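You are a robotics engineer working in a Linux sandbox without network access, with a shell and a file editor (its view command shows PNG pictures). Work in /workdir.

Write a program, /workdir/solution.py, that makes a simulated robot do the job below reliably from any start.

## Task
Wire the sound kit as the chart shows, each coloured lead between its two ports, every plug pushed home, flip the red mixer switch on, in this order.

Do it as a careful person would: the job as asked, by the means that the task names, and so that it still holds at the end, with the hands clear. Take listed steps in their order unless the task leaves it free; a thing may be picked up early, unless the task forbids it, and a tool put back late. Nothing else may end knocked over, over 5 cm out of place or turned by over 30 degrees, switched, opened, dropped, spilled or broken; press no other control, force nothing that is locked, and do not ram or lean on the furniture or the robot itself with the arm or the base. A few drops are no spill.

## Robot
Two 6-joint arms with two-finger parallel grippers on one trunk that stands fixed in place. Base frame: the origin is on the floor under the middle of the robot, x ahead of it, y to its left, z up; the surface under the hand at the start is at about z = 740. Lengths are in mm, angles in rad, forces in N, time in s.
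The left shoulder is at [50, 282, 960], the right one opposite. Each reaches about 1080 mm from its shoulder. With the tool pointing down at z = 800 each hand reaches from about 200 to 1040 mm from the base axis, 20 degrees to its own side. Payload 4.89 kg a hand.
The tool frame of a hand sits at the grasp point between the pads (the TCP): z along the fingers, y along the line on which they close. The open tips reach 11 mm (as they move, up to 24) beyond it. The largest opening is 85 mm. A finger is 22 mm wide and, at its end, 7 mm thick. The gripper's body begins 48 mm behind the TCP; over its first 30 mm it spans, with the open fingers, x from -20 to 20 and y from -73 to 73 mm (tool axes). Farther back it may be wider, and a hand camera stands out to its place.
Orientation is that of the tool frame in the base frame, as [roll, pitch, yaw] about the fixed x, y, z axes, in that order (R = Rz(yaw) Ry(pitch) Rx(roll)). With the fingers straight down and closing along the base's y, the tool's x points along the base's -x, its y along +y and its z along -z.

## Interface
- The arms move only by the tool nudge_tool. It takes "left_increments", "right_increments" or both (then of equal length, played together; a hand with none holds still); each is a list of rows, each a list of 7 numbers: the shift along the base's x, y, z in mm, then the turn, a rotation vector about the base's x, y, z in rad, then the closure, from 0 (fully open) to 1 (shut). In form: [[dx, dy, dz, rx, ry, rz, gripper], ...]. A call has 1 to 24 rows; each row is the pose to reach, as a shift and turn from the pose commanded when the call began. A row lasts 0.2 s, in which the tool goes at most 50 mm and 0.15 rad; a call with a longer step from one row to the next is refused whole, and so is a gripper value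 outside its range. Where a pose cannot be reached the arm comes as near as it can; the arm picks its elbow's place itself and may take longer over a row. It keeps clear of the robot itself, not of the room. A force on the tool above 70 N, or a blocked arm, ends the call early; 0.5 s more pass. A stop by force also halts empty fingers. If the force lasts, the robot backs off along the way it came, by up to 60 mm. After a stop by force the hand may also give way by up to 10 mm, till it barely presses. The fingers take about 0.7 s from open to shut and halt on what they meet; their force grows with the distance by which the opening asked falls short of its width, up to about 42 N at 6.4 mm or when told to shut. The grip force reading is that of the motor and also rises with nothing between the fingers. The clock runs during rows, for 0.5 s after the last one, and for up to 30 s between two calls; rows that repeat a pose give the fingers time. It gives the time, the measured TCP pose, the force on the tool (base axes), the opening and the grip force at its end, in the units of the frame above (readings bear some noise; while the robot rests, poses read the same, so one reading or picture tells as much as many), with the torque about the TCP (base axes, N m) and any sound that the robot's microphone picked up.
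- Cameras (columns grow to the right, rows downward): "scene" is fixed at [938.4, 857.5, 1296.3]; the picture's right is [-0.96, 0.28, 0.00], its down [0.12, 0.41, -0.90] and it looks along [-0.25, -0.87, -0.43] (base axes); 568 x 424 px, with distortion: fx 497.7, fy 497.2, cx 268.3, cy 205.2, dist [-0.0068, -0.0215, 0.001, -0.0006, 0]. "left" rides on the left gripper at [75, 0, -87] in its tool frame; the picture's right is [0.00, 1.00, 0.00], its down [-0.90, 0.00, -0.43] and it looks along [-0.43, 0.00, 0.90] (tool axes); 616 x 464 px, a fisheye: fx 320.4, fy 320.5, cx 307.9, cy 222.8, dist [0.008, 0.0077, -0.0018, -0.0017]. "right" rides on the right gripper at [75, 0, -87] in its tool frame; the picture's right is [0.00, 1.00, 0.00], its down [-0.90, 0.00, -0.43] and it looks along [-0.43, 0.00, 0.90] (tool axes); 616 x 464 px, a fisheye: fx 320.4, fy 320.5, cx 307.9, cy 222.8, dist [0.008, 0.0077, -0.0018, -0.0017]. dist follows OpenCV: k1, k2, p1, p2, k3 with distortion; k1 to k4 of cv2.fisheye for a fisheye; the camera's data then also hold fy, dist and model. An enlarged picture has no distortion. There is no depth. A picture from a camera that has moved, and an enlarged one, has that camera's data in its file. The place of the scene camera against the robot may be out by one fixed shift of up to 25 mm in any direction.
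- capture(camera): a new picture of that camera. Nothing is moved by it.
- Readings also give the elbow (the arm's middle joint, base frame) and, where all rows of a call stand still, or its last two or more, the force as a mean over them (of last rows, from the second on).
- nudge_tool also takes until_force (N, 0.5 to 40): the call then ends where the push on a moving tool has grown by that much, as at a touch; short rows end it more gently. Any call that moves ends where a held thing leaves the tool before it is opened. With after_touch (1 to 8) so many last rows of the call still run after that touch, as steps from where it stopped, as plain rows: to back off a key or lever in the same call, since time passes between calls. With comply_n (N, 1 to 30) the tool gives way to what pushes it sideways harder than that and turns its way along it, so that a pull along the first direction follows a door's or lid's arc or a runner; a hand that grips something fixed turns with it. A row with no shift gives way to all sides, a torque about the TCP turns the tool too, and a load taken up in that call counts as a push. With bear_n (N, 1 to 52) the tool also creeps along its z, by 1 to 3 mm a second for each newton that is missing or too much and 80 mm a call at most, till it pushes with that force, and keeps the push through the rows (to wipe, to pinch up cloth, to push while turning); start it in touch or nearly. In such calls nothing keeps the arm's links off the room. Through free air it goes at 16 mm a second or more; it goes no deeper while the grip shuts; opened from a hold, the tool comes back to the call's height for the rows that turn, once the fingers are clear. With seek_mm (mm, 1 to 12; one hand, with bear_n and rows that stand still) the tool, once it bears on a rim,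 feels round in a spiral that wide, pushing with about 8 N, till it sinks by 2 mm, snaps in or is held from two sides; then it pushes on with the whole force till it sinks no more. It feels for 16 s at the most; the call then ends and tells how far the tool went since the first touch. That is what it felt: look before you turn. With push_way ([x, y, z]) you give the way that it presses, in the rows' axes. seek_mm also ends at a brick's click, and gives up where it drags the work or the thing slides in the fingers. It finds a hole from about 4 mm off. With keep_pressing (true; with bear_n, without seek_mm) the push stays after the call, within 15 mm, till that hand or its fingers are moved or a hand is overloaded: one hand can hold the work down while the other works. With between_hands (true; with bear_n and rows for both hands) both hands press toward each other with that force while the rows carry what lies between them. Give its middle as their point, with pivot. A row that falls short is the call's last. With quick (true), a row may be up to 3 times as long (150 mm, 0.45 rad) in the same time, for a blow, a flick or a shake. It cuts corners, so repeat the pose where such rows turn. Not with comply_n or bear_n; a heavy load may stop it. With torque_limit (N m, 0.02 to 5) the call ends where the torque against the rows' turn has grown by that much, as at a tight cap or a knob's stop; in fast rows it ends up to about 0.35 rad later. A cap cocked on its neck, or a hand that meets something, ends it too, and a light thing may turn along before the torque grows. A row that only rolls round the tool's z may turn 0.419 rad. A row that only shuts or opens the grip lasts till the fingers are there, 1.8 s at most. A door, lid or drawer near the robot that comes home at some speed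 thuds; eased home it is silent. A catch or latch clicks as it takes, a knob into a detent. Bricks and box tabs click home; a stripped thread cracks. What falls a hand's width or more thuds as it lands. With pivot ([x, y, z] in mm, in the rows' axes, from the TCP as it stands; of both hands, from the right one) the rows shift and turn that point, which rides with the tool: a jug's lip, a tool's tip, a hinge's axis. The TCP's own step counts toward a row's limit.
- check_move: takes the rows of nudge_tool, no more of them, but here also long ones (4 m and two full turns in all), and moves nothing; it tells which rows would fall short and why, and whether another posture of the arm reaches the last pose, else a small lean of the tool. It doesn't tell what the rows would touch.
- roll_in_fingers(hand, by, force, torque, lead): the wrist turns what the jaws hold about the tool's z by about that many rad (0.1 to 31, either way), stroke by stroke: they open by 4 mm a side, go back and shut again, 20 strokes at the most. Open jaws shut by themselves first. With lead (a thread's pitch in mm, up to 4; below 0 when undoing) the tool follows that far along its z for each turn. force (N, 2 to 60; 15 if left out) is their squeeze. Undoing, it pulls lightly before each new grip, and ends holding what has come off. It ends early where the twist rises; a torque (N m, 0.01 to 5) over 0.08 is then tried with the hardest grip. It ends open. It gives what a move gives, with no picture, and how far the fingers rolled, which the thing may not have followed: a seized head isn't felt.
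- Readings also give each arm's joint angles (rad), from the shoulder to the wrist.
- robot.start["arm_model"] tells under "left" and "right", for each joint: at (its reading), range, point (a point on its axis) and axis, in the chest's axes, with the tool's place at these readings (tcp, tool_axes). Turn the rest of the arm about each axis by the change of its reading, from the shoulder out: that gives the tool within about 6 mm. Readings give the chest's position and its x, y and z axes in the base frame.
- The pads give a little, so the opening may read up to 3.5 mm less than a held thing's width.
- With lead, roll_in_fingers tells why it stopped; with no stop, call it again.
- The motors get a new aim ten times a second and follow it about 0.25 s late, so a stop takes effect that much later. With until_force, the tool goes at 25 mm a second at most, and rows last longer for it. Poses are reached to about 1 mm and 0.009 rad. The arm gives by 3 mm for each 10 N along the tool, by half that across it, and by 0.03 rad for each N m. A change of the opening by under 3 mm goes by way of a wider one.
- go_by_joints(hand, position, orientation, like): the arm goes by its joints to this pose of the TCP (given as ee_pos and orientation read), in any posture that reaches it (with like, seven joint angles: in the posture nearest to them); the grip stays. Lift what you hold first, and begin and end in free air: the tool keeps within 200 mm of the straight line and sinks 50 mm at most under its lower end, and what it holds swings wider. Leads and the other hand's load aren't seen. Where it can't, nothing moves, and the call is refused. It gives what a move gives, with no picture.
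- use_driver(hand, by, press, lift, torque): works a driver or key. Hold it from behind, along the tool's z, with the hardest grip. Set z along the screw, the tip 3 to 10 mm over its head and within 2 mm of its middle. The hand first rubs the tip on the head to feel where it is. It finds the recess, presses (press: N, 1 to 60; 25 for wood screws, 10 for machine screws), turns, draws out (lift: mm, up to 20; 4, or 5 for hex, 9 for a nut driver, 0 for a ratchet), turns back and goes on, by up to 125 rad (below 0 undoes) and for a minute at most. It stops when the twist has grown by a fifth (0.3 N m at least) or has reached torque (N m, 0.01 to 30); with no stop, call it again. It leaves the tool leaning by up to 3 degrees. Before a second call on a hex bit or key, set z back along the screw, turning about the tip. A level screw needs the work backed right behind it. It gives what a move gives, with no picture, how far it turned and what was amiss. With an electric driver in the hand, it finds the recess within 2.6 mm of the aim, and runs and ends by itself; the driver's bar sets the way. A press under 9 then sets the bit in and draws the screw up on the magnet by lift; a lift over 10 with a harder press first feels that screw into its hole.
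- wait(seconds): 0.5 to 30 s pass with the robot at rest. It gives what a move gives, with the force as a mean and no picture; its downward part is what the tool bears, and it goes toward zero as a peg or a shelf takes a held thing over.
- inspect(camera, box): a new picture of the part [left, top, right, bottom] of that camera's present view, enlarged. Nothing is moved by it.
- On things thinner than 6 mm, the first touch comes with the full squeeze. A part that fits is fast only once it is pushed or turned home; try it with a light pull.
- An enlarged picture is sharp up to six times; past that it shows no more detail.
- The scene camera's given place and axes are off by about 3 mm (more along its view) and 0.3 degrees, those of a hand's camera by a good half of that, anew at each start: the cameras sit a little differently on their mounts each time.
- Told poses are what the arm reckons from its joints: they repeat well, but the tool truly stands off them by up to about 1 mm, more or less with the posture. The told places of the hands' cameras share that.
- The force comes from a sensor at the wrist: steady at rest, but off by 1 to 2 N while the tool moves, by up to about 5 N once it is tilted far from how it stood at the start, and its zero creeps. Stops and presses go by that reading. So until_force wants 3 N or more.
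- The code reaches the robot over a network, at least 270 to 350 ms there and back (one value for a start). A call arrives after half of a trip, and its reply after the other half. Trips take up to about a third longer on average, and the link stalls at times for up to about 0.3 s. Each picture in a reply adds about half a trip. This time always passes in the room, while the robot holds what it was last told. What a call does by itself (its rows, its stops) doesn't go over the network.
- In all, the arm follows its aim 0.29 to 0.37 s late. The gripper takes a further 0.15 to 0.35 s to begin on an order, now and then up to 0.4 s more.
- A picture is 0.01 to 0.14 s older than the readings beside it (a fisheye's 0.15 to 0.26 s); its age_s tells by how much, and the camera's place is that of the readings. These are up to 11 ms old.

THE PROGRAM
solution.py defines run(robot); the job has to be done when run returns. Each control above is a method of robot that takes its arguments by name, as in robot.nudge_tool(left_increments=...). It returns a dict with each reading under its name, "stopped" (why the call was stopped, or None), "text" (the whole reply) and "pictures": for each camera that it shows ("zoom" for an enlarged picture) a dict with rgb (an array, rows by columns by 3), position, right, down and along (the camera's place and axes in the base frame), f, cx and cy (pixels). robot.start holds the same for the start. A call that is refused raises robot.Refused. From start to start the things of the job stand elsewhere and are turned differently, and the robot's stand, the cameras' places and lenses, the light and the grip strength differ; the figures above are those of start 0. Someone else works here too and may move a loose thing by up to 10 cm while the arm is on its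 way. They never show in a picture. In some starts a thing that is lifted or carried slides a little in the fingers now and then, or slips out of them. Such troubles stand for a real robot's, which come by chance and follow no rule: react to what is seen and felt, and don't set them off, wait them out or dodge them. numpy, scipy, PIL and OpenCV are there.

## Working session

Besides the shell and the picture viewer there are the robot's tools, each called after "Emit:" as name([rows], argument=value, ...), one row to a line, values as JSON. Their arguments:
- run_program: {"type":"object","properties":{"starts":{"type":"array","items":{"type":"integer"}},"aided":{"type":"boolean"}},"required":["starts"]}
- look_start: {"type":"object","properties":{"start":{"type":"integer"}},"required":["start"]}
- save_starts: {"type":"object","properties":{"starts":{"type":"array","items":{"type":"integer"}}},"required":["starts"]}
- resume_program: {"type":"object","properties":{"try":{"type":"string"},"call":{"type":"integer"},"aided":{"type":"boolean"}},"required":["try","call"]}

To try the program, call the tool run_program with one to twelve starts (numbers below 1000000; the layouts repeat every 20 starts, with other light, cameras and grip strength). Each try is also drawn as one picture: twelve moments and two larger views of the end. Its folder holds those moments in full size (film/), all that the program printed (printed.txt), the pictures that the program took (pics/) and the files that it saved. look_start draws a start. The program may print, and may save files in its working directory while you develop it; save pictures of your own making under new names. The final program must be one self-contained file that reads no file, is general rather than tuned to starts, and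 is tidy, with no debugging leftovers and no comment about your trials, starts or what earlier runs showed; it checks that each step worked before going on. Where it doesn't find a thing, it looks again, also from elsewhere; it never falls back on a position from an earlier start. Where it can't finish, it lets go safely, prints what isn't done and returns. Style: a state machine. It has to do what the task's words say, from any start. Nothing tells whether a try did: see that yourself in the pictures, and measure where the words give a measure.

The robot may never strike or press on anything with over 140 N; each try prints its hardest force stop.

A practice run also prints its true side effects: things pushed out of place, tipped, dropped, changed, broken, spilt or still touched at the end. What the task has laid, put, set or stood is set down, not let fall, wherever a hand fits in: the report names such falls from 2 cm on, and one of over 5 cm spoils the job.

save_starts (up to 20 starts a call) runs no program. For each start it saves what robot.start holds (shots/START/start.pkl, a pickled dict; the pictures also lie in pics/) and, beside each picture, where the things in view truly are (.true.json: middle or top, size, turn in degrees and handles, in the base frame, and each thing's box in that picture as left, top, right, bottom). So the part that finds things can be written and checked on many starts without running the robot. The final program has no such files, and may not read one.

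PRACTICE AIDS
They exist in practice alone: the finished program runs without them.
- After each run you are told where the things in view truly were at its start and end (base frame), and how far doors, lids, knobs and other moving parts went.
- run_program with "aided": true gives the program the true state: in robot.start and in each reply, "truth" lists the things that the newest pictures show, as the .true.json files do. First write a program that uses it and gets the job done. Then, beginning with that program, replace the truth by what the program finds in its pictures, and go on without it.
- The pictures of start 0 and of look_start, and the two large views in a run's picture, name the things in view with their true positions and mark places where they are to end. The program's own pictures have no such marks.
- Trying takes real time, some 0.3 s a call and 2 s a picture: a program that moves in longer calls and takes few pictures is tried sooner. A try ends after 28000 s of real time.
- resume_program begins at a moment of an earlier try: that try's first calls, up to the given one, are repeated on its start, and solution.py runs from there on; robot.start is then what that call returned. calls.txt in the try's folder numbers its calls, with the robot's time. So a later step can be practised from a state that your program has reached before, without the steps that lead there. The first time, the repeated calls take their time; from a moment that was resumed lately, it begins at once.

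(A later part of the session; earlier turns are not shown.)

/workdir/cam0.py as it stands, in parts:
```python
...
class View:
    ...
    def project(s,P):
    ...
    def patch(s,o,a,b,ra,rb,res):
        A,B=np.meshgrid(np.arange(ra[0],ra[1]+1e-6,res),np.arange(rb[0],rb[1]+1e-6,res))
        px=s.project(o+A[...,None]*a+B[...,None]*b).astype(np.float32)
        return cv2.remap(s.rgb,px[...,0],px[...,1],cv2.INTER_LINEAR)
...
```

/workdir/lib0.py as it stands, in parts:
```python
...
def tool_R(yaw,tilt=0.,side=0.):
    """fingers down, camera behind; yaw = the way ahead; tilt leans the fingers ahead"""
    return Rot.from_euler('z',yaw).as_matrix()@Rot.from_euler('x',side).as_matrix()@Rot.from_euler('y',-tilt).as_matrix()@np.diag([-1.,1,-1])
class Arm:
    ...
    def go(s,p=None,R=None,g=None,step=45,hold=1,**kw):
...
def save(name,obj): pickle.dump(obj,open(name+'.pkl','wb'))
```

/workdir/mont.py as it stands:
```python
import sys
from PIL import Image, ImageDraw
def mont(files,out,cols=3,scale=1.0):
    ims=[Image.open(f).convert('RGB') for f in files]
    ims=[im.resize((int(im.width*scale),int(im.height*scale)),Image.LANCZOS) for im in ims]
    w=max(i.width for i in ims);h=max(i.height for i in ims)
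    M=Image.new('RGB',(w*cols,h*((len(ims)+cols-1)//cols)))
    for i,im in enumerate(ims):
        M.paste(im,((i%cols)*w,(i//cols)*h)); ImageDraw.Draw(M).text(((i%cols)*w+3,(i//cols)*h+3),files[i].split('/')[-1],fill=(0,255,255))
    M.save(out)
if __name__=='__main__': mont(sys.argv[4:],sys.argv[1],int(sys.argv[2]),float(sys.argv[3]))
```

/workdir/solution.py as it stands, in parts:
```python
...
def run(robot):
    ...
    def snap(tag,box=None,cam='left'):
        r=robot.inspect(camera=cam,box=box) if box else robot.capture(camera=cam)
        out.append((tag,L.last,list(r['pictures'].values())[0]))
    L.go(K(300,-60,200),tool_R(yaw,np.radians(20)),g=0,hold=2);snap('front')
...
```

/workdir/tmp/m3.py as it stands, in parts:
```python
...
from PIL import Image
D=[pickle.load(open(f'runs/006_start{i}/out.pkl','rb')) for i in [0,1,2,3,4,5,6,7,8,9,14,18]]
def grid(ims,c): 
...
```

View /workdir/tmp/a.png

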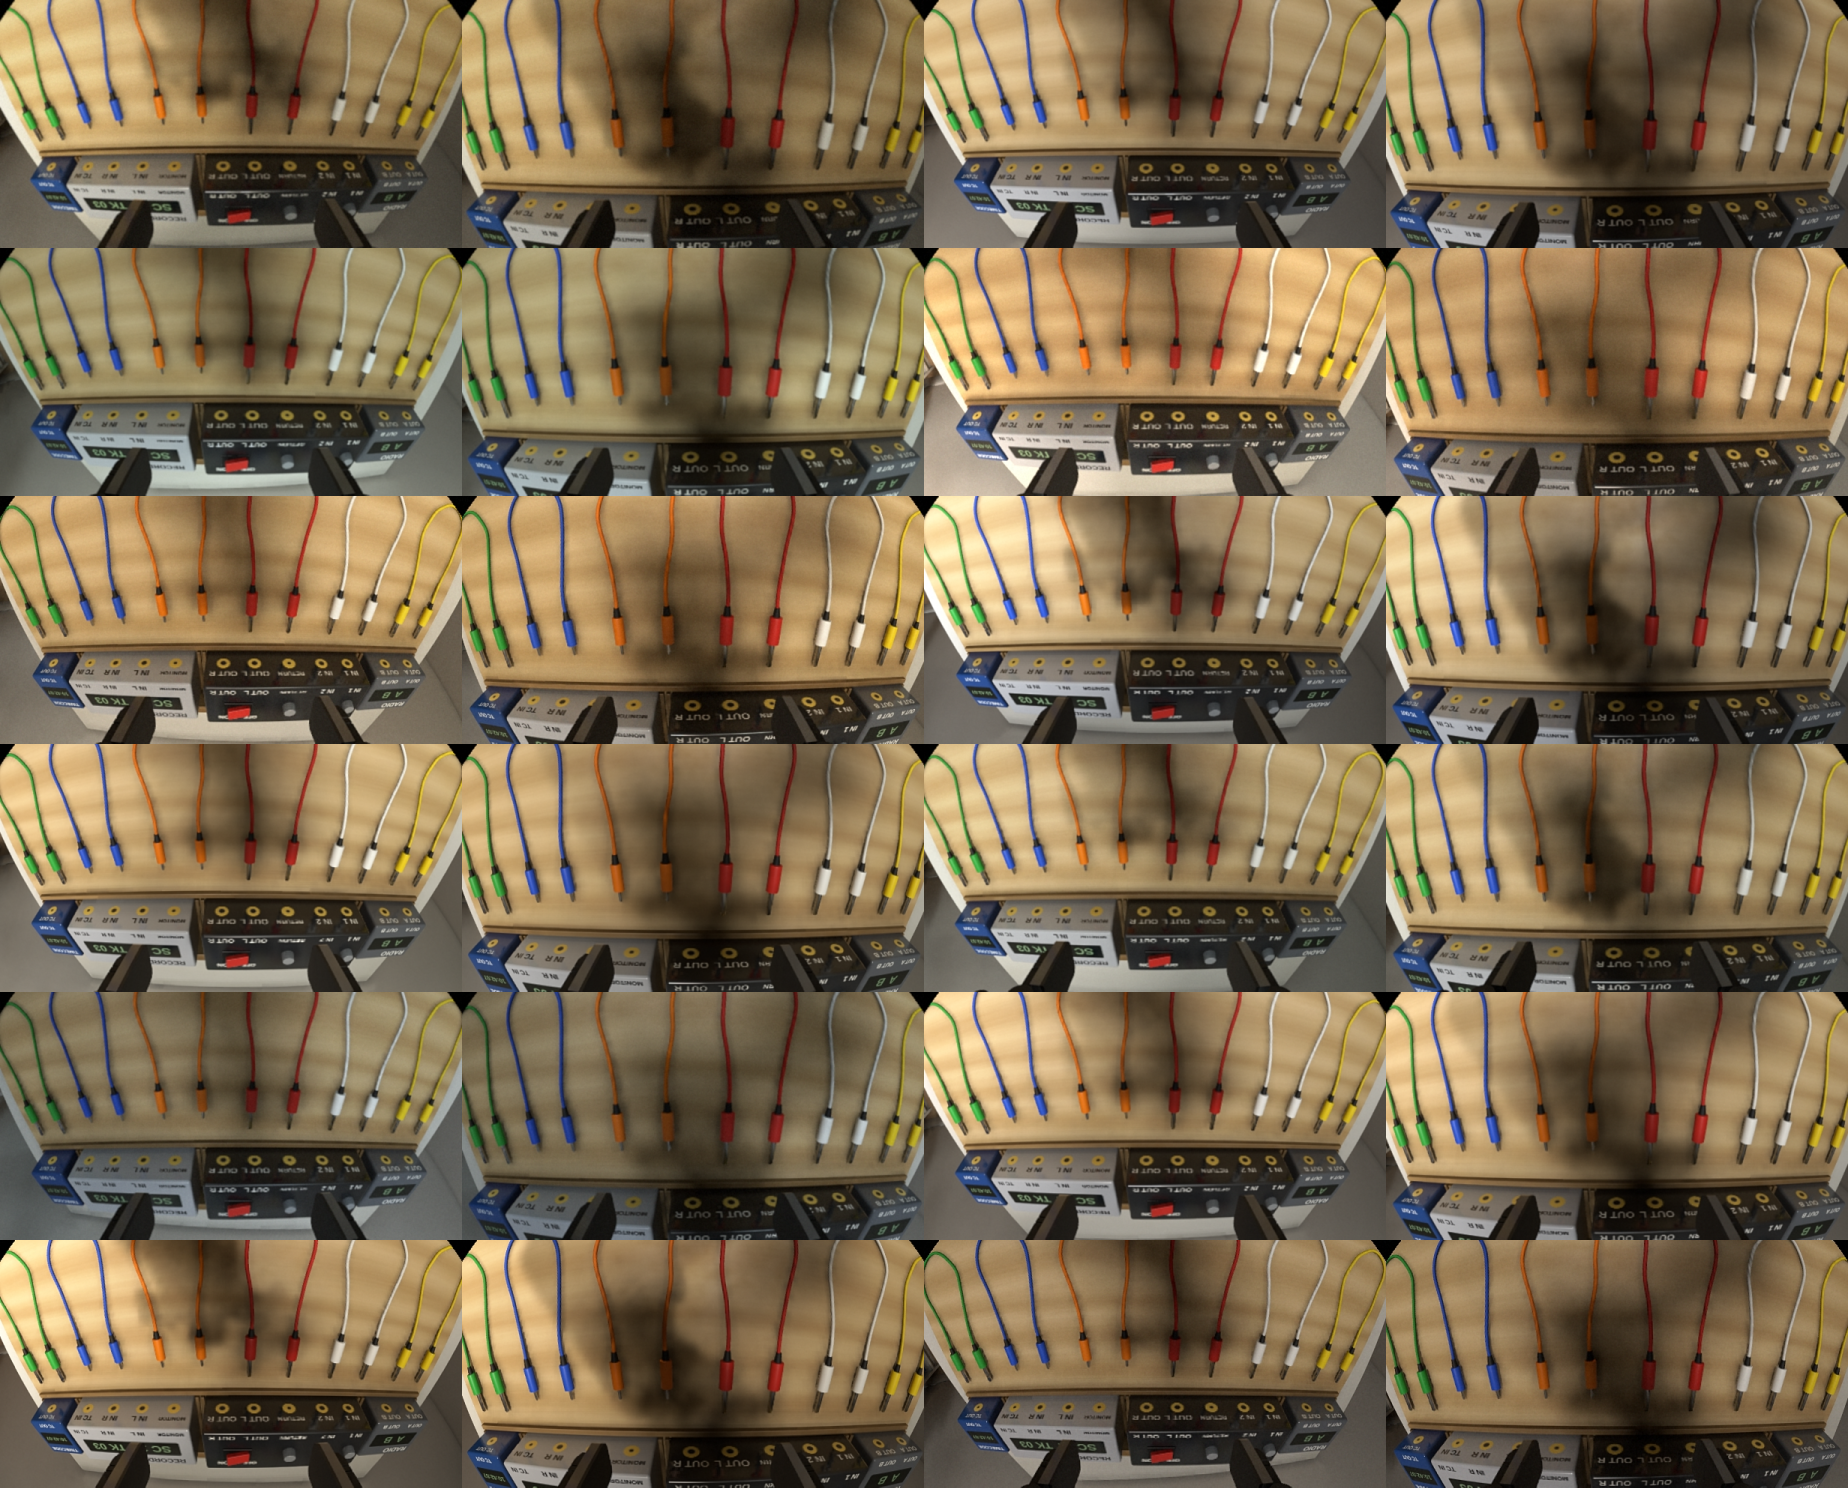

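View /workdir/tmp/b.png

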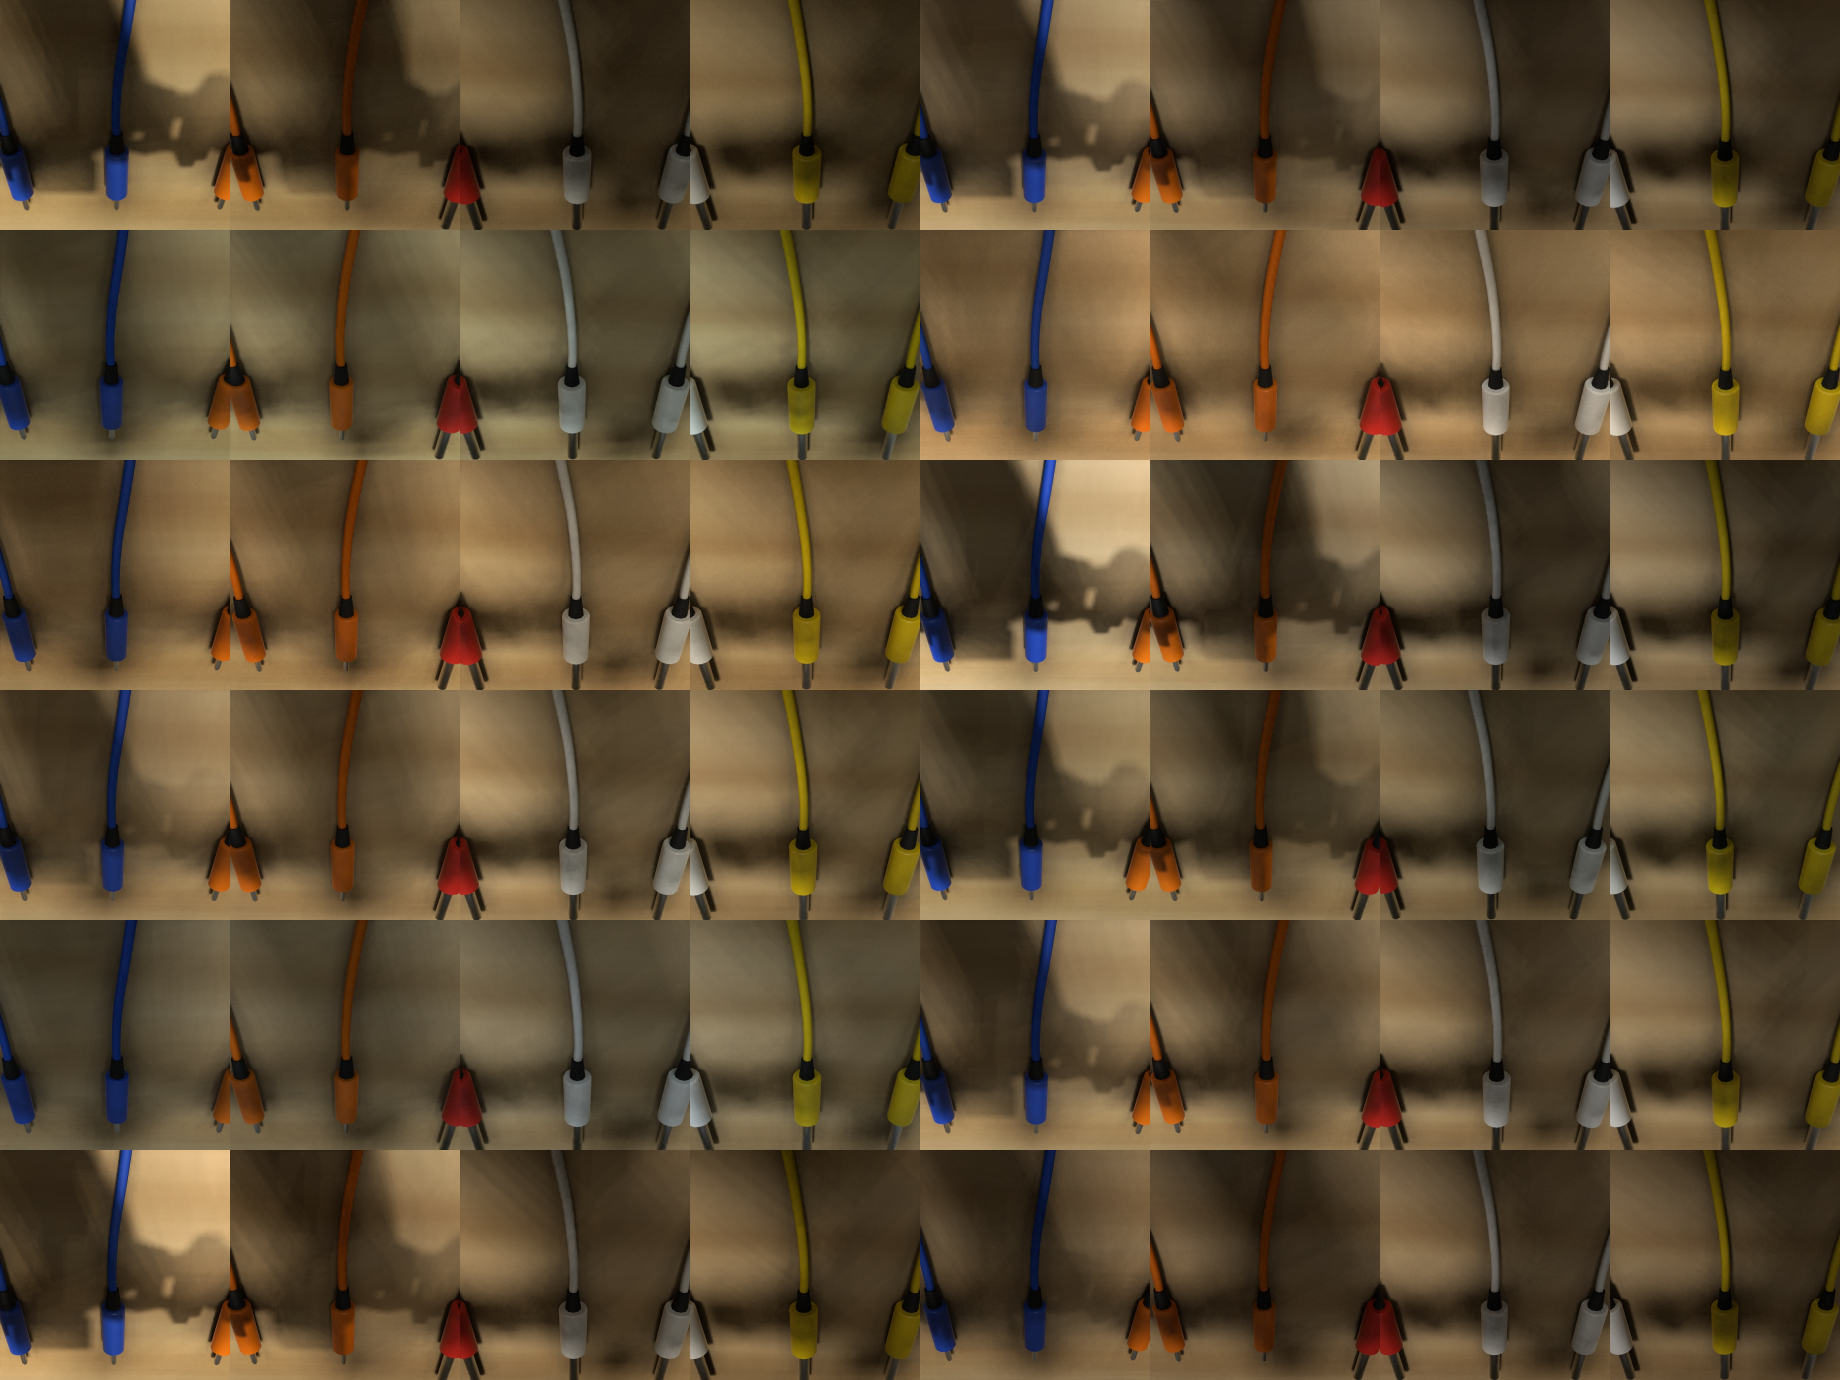

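View /workdir/tmp/c.png

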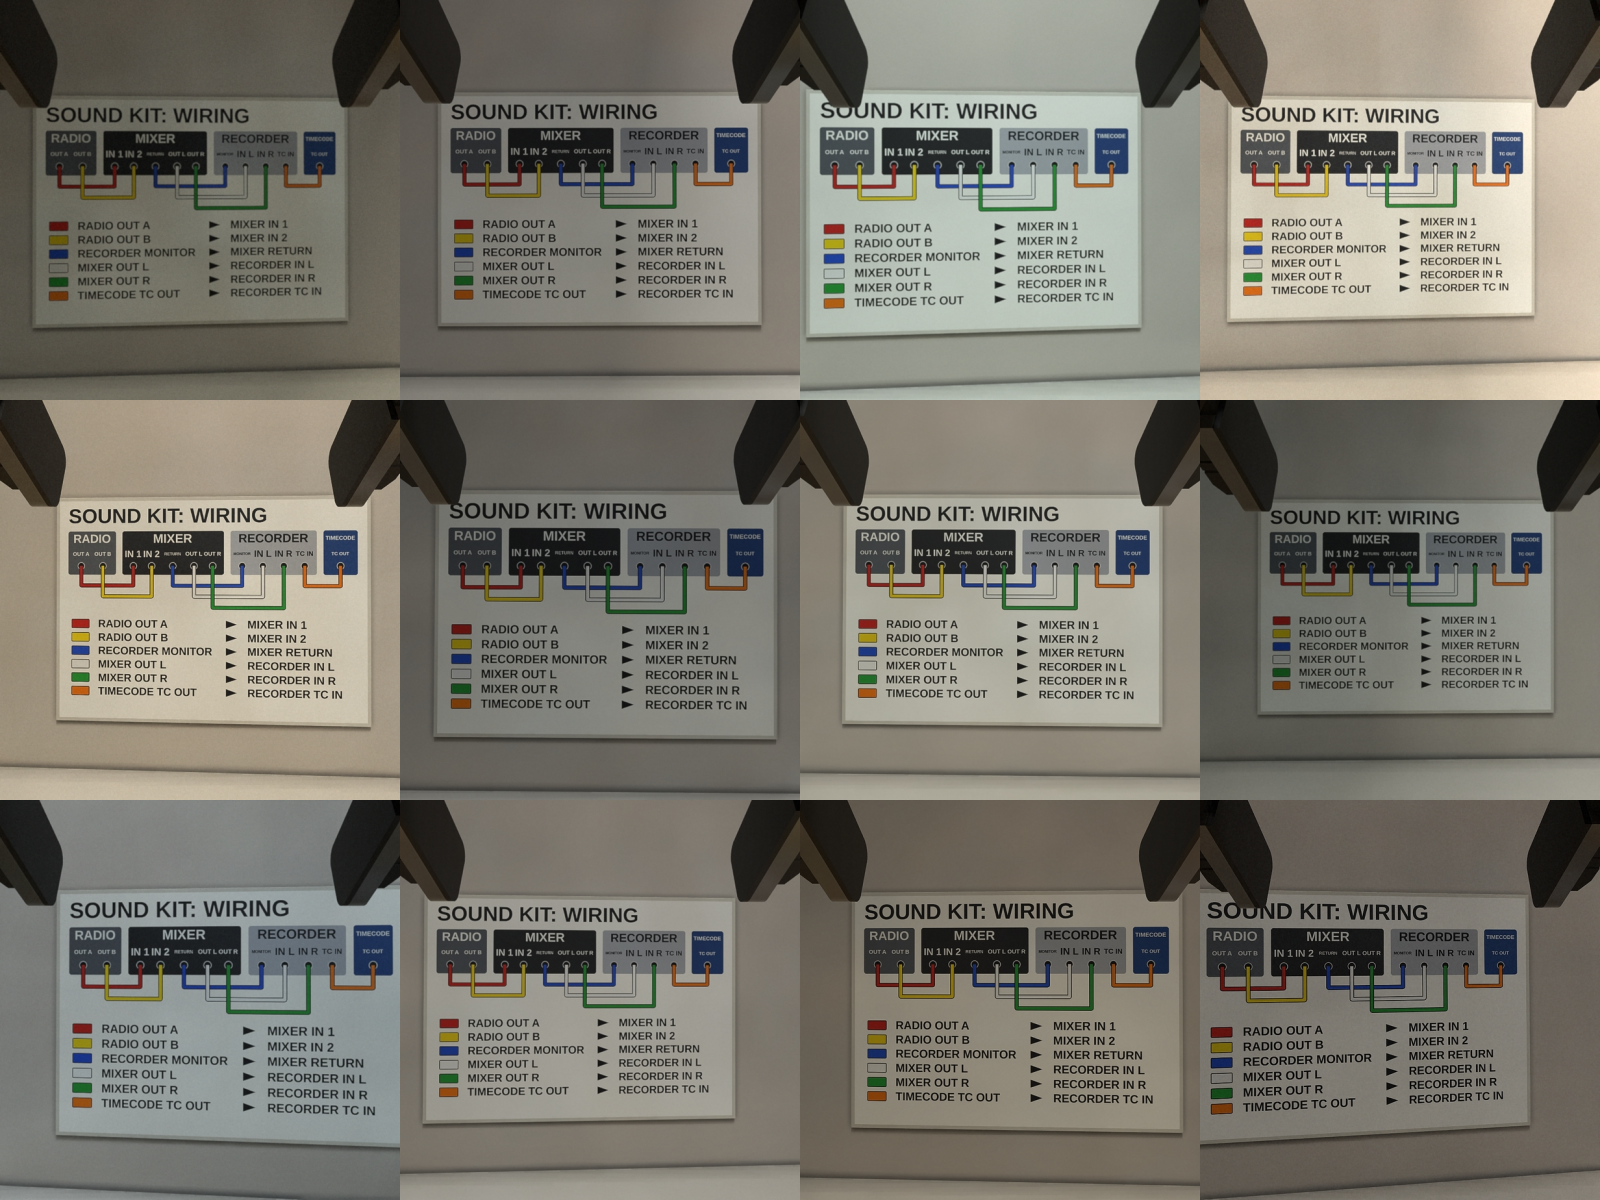

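```bash
cd /workdir; cat > tmp/m4.py <<'E'
import sys,glob; sys.path.insert(0,'/workdir')
from cam0 import *
from PIL import Image
np.set_printoptions(precision=3,suppress=True,linewidth=200)
S=[0,1,2,3,4,5,6,7,8,9,14,18]
D=[pickle.load(open(f'runs/006_start{i}/out.pkl','rb')) for i in S]
U=dict(yellow=[0,52],white=[112,164],red=[224,276],orange=[336,388],blue=[448,500],green=[560,612])
stats={k:[] for k in list(U)+['wood','ring','boot','pin']}
canvas=np.zeros((700,700,3),np.uint8)
col=dict(yellow=(255,255,0),white=(255,255,255),red=(255,0,0),orange=(255,128,0),blue=(60,60,255),green=(0,255,0),wood=(150,110,60),ring=(255,0,255),boot=(0,200,200),pin=(120,120,120))
for d in D:
    a,F=d['a'],d['F'];u,n,z=F
    v=View(d['out'][0][2]); w=v.patch(a,u,n,(0,612),(-100,40),2).reshape(-1,3).astype(float); w=w[w.sum(1)>30]
    c=np.median(w/w.sum(1,keepdims=True),axis=0); print('wood',c)
    for tag,r,p in d['out']:
        if 'chart' in tag: continue
        v=View(p); im=cv2.GaussianBlur(v.rgb.astype(np.float32),(0,0),0.8)
        def samp(P,k):
            px=v.project(a+np.array(P)@F); h,w=im.shape[:2]
            ok=(px[:,0]>5)&(px[:,0]<w-5)&(px[:,1]>5)&(px[:,1]<(250 if v.model else h-5))&(np.linalg.norm(a+np.array(P)@F-v.pos,axis=1)<330)
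            q=im[px[ok,1].round().astype(int),px[ok,0].round().astype(int)]/c; q=q/q.sum(1,keepdims=True)
            stats[k]+=list(q)
        for k,us in U.items():
            for uu in us:
                samp([(uu+du,nn,7) for du in(-2,0,2) for nn in (-22,-18,-12,-6,-3)],k)
                samp([(uu+du,nn,0) for du in(-26,26) for nn in (-30,-10,10,30) if 0<uu+du<612],'wood')
                samp([(uu,-41,7)],'boot')
                if k in('red','white','green','yellow'): samp([(uu,20,7)],'pin')
        if tag=='front':
            for pu in 10.8+np.array([120,162,210,258,300,366,412,458]): samp([(pu+6,65.5,32),(pu-6,65.5,32)],'ring')
for k,q in stats.items():
    q=np.array(q); print(k,len(q),np.median(q,0),np.percentile(q,2,axis=0),np.percentile(q,98,axis=0))
    for x in q: cv2.circle(canvas,(int(x[0]*700),int(700-x[2]*700)),1,col[k],-1)
Image.fromarray(canvas).save('tmp/a.png')
d=D[3];a,F=d['a'],d['F'];u,n,z=F
out=pickle.load(open('runs/003_start0/out.pkl','rb'))
a=np.array([962.3,229.3,749.]); yaw=np.radians(41.85-90)
n=np.array([np.cos(yaw),np.sin(yaw),0]); u=np.array([n[1],-n[0],0]);F=np.array([u,n,z])
ims=[]
for i,uu,r,rp,tip in [(9,560,7,3.2,35),(7,448,6,1.75,19),(11,560,7,3.2,35),(13,448,6,1.75,19)]:
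    v=View(out[i]['pictures']['zoom']); im=v.rgb.copy(); im=cv2.resize(im,None,fx=2,fy=2,interpolation=cv2.INTER_CUBIC)
    t=np.linspace(0,2*np.pi,60)
    for nn,rr in [(-35,r),(0,r),(5,r),(tip,rp),(-49,3)]:
        P=a+np.stack([uu+rr*np.cos(t),nn+0*t,r+rr*np.sin(t)],1)@F
        for x in v.project(P): cv2.circle(im,(int(x[0]*2+.5),int(x[1]*2+.5)),0,(255,255,255),-1)
    c=(v.project(a+np.array([uu,-10,7])@F)*2).astype(int)
    ims.append(np.pad(im,((500,500),(500,500),(0,0)))[c[1]+100:c[1]+900,c[0]+350:c[0]+650])
Image.fromarray(np.hstack(ims)).save('tmp/b.png')
E
python3 tmp/m4.py
```

```text
wood [0.42  0.349 0.23 ]
wood [0.41  0.345 0.244]
wood [0.394 0.356 0.249]
wood [0.431 0.342 0.227]
wood [0.428 0.345 0.226]
wood [0.404 0.345 0.251]
wood [0.415 0.346 0.238]
wood [0.407 0.347 0.245]
wood [0.393 0.348 0.258]
wood [0.412 0.345 0.243]
wood [0.423 0.345 0.232]
wood [0.42  0.343 0.235]
yellow 720 [0.448 0.455 0.096] [0.398 0.396 0.035] [0.483 0.482 0.197]
white 1315 [0.267 0.312 0.42 ] [0.255 0.308 0.391] [0.29  0.32  0.435]
red 1193 [0.608 0.182 0.21 ] [0.495 0.157 0.16 ] [0.681 0.225 0.284]
orange 1588 [0.548 0.327 0.125] [0.419 0.31  0.053] [0.614 0.343 0.246]
blue 1245 [0.113 0.213 0.674] [0.088 0.2   0.589] [0.173 0.239 0.711]
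green 360 [0.164 0.544 0.296] [0.136 0.476 0.239] [0.191 0.614 0.334]
wood 3029 [0.339 0.334 0.327] [0.323 0.33  0.282] [0.375 0.344 0.346]
ring 94 [0.384 0.371 0.246] [0.344 0.344 0.214] [0.407 0.381 0.318]
boot 402 [0.349 0.32  0.307] [0.085 0.195 0.053] [0.618 0.525 0.714]
pin 252 [0.316 0.327 0.358] [0.268 0.309 0.313] [0.35  0.341 0.42 ]
```

View /workdir/tmp/a.png

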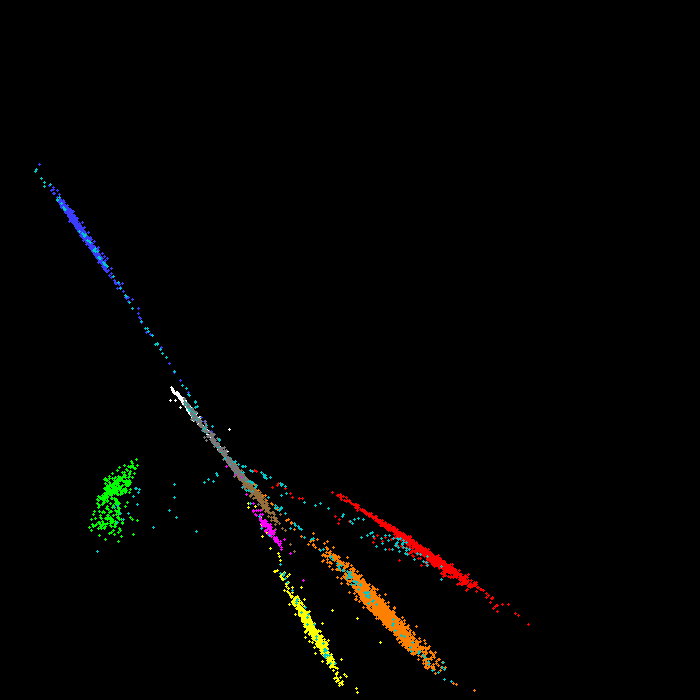

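View /workdir/tmp/b.png

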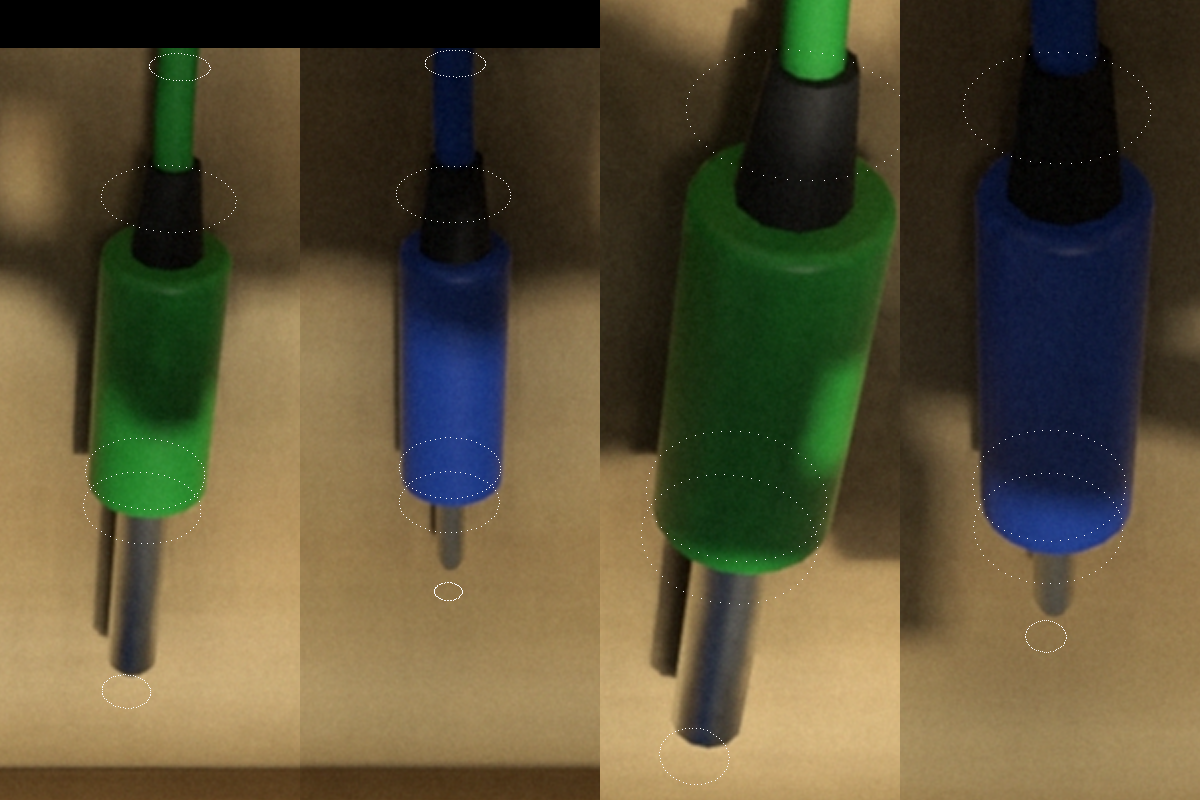

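```bash
cd /workdir; cat lib0.py > solution.py; cat >> solution.py <<'E'
def run(robot):
    L=Arm(robot,'left'); Rr=Arm(robot,'right')
    a=np.array([962.3,229.3,749.]); yaw=np.radians(41.85-90)
    n=np.array([np.cos(yaw),np.sin(yaw),0]); u=np.array([n[1],-n[0],0]); F=np.array([u,n,Z])
    def K(uu,nn,zz): return a+uu*u+nn*n+zz*Z
    Rr.go([400,-450,1100])
    out=[]
    def snap(box=None,cam='left'):
        r=robot.inspect(camera=cam,box=box) if box else robot.capture(camera=cam)
        out.append((L.last,list(r['pictures'].values())[0]))
    def rep(tag,r):
        extra=[l[:200] for l in r['text'].split('\n') if not l.startswith(('left','right','chest','clock','stopped in row'))]
        print(tag,np.round(F@(r['left_ee_pos']-a),1),'F',np.round(F@r['left_wrist_force'],1),r['left_grip_width'],bool(r['stopped']),extra)
    R=tool_R(yaw,np.radians(20)); B=[248,235,368,355]
    L.go(K(448,-21,60),R,g=1-28/85,hold=3)
    L.go(K(448,-21,27.3),step=15,hold=3)
    rep('grip',L.go(g=1,hold=4)); snap(B)
    H=27.3+26; U=377.2
    L.go(K(448,-21,H),step=10)
    L.go(K(U,-21,H),step=15,hold=3); snap(B)
    L.go(K(U,22,H),step=15,hold=3); snap(B)
    # tip at TCP+40; face 69.5 -> contact at 29.5
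    for du,dz in [(0,0),(0,1),(0,-1),(1,0),(-1,0),(0,2),(0,-2),(2,0),(-2,0),(0,3),(0,-3),(3,0),(-3,0)]:
        r=L.go(K(U+du,24,H+dz),step=4,hold=2); p0=np.round(F@(r['left_ee_pos']-a),1)
        r=L.go(K(U+du,38,H+dz),step=1,hold=2,until_force=8); rep(f'{du} {dz} {p0}',r)
        if (du,dz) in [(0,3),(0,-3),(3,0)]: snap(B)
        L.go(L.p-n*(n@(L.p-a)-24),R,step=3)
    L.go(K(U+2.5,24,H-2.5),step=4,hold=2); snap(B)
    rep('touch',L.go(K(U+2.5,38,H-2.5),step=1,hold=2,until_force=4))
    r=robot.nudge_tool(left_increments=[[0,0,0,0,0,0,1]]*3,bear_n=15,seek_mm=5,push_way=[float(x) for x in n]); rep('seek',r); print(r['stopped'],r['clock'])
    L.p=np.array(r['left_ee_pos']); snap(B)
    for k in range(5): rep('more',L.go(L.p+2*n,hold=2))
    snap(B)
    rep('back',L.go(K(U,43,H)))
    rep('open',L.go(g=1-24/85,hold=3))
    L.go(L.p+40*Z-10*n,step=10,hold=2)
    snap([208,160,408,360])
    save('out',out)
E
```

```text
(no output)
```

Emit:
run_program(starts=[0], aided=true)

```text
start 0: the program ran to its end; ended at 142 s after 67 calls; force stops 0; side effects: none; picture: runs/007_start0/film.png
truly, at the start (base frame, mm): red lead middle [701.0, 147.0, 752.0]; red plug middle [796.0, 80.0, 756.0], turned -138.0 degrees; red plug middle [757.0, 45.0, 756.0], turned -138.0 degrees; yellow lead middle [867.0, 297.0, 752.0]; yellow plug middle [962.0, 229.0, 756.0], turned -138.0 degrees; yellow plug middle [924.0, 195.0, 756.0], turned -138.0 degrees; blue lead middle [534.0, -2.0, 752.0]; blue plug middle [624.0, -64.0, 755.0], turned -138.0 degrees; blue plug middle [585.0, -99.0, 755.0], turned -138.0 degrees; white lead middle [784.0, 222.0, 752.0]; white plug middle [879.0, 155.0, 756.0], turned -138.0 degrees; white plug middle [841.0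, 120.0, 756.0], turned -138.0 degrees; green lead middle [451.0, -78.0, 752.0]; green plug middle [546.0, -145.0, 756.0], turned -138.0 degrees; green plug middle [507.0, -179.0, 756.0], turned -138.0 degrees; orange lead middle [617.0, 72.0, 752.0]
truly, at the end (base frame, mm): red lead middle [701.0, 147.0, 752.0]; red plug middle [796.0, 80.0, 756.0], turned -138.0 degrees; red plug middle [758.0, 45.0, 756.0], turned -138.0 degrees; yellow lead middle [868.0, 296.0, 752.0]; yellow plug middle [963.0, 229.0, 756.0], turned -138.0 degrees; yellow plug middle [924.0, 194.0, 756.0], turned -138.0 degrees; blue lead middle [616.0, 13.0, 760.0]; blue plug middle [720.0, -64.0, 781.0], turned -139.0 degrees; blue plug middle [588.0, -100.0, 755.0], turned -167.0 degrees; white lead middle [785.0, 221.0, 752.0]; white plug middle [879.0, 154.0, 756.0], turned -138.0 degrees; white plug middle [841.0, 119.0, 756.0], turned -138.0 degrees; green lead middle [451.0, -78.0, 752.0]; green plug middle [546.0, -145.0, 756.0], turned -138.0 degrees; green plug middle [507.0, -180.0, 756.0], turned -138.0 degrees; orange lead middle [618.0, 72.0, 752.0]
F [ 0.8 -3.7  0. ] 12.1 False []
STOPPED stopped in row 10 (left hand): the force on the tool changed by as much as was asked; the commanded pose now lies on the row's line, as far along as the tool got
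0 -2 [377.2  24.1  51.1] [377.1  29.5  50.8] F [ 1.5 -2.3  0.8] 12.1 True []
2 0 [379.   24.6  53.5] [378.   36.9  53.6] F [-3.4 -4.6  2.2] 12.1 False []
STOPPED stopped in row 12 (left hand): the force on the tool changed by as much as was asked; the commanded pose now lies on the row's line, as far along as the tool got
-2 0 [375.8  24.4  53.3] [376.1  31.7  53.3] F [ 2.2 -1.9  0.2] 12.1 True []
STOPPED stopped in row 12 (left hand): the force on the tool changed by as much as was asked; the commanded pose now lies on the row's line, as far along as the tool got
0 3 [376.   24.1  56.4] [376.5  30.1  56.4] F [ 0.4 -1.2  0.8] 12.1 True []
STOPPED stopped in row 11 (left hand): the force on the tool changed by as much as was asked; the commanded pose now lies on the row's line, as far along as the tool got
0 -3 [377.3  24.9  50.3] [377.4  30.1  50.1] F [ 0.2 -1.6  0.8] 12.1 True []
STOPPED stopped in row 11 (left hand): the force on the tool changed by as much as was asked; the commanded pose now lies on the row's line, as far along as the tool got
3 0 [379.9  24.7  53. ] [380.4  30.2  53.7] F [ 0.2 -2.9  0.9] 12.1 True []
STOPPED stopped in row 12 (left hand): the force on the tool changed by as much as was asked; the commanded pose now lies on the row's line, as far along as the tool got
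-3 0 [373.9  24.1  53.5] [375.8  30.9  52.8] F [ 2.3 -1.3  0.9] 12.1 True []
STOPPED stopped in row 9 (left hand): the force on the tool changed by as much as was asked; the commanded pose now lies on the row's line, as far along as the tool got
touch [378.7  30.3  51. ] F [-0.3 -1.4  1.4] 12.1 True []
seek [377.4  45.5  53.6] F [ 0.5 -1.   0.8] 12.1 True ['the left tool went since the first touch: [10.6, -10.3, 2.2]', 'heard: snap']
stopped in row 3 (left hand): it sank and bears again, or is held from two sides; the commanded pose is now the measured one 125.8
more [377.4  45.6  53.8] F [ 1.3 -8.8  2.1] 12.1 False []
more [377.5  45.7  53.8] F [  1.2 -13.6   2.2] 12.1 False []
more [377.4  45.9  53.8] F [  2.3 -19.2   3.3] 12.1 False []
more [377.4  46.2  53.6] F [  0.9 -23.7   3.8] 12.1 False []
more [377.1  47.   53.2] F [  1.3 -29.6   5.2] 12.1 False []
back [377.4  44.4  52.6] F [-0.   4.  -0.1] 12.1 False []
open [377.5  44.5  52.6] F [-0.   0.1  0.3] 23.6 False []
```

```bash
cd /workdir; grep -v STOPPED runs/007_start0/printed.txt | head -8; python3 mont.py tmp/a.png 5 0.6 $(ls runs/007_start0/pics/*.png | tail -n +4)
```

```text
grip [448.6 -21.1  27.5] F [ 0.6 -0.   0.6] 12.1 False []
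0 0 [377.6  24.3  53.6] [377.7  36.6  53.1] F [ 1.2 -4.2  1.2] 12.1 False []
0 1 [377.4  24.   54.1] [377.8  36.7  53.5] F [ 1.5 -4.5 -0.1] 12.1 False []
0 -1 [377.   24.3  52.1] [377.7  30.8  52.8] F [ 0.3 -0.4  0.8] 12.1 True []
1 0 [377.6  23.8  52.5] [377.8  36.9  53.4] F [-0.3 -4.4  1.5] 12.1 False []
-1 0 [376.4  24.4  53. ] [377.2  36.8  53.3] F [ 2.2 -4.3  2.7] 12.1 False []
0 2 [377.7  24.2  55.1] [377.5  37.   53.6] F [ 0.8 -3.7  0. ] 12.1 False []
0 -2 [377.2  24.1  51.1] [377.1  29.5  50.8] F [ 1.5 -2.3  0.8] 12.1 True []
```

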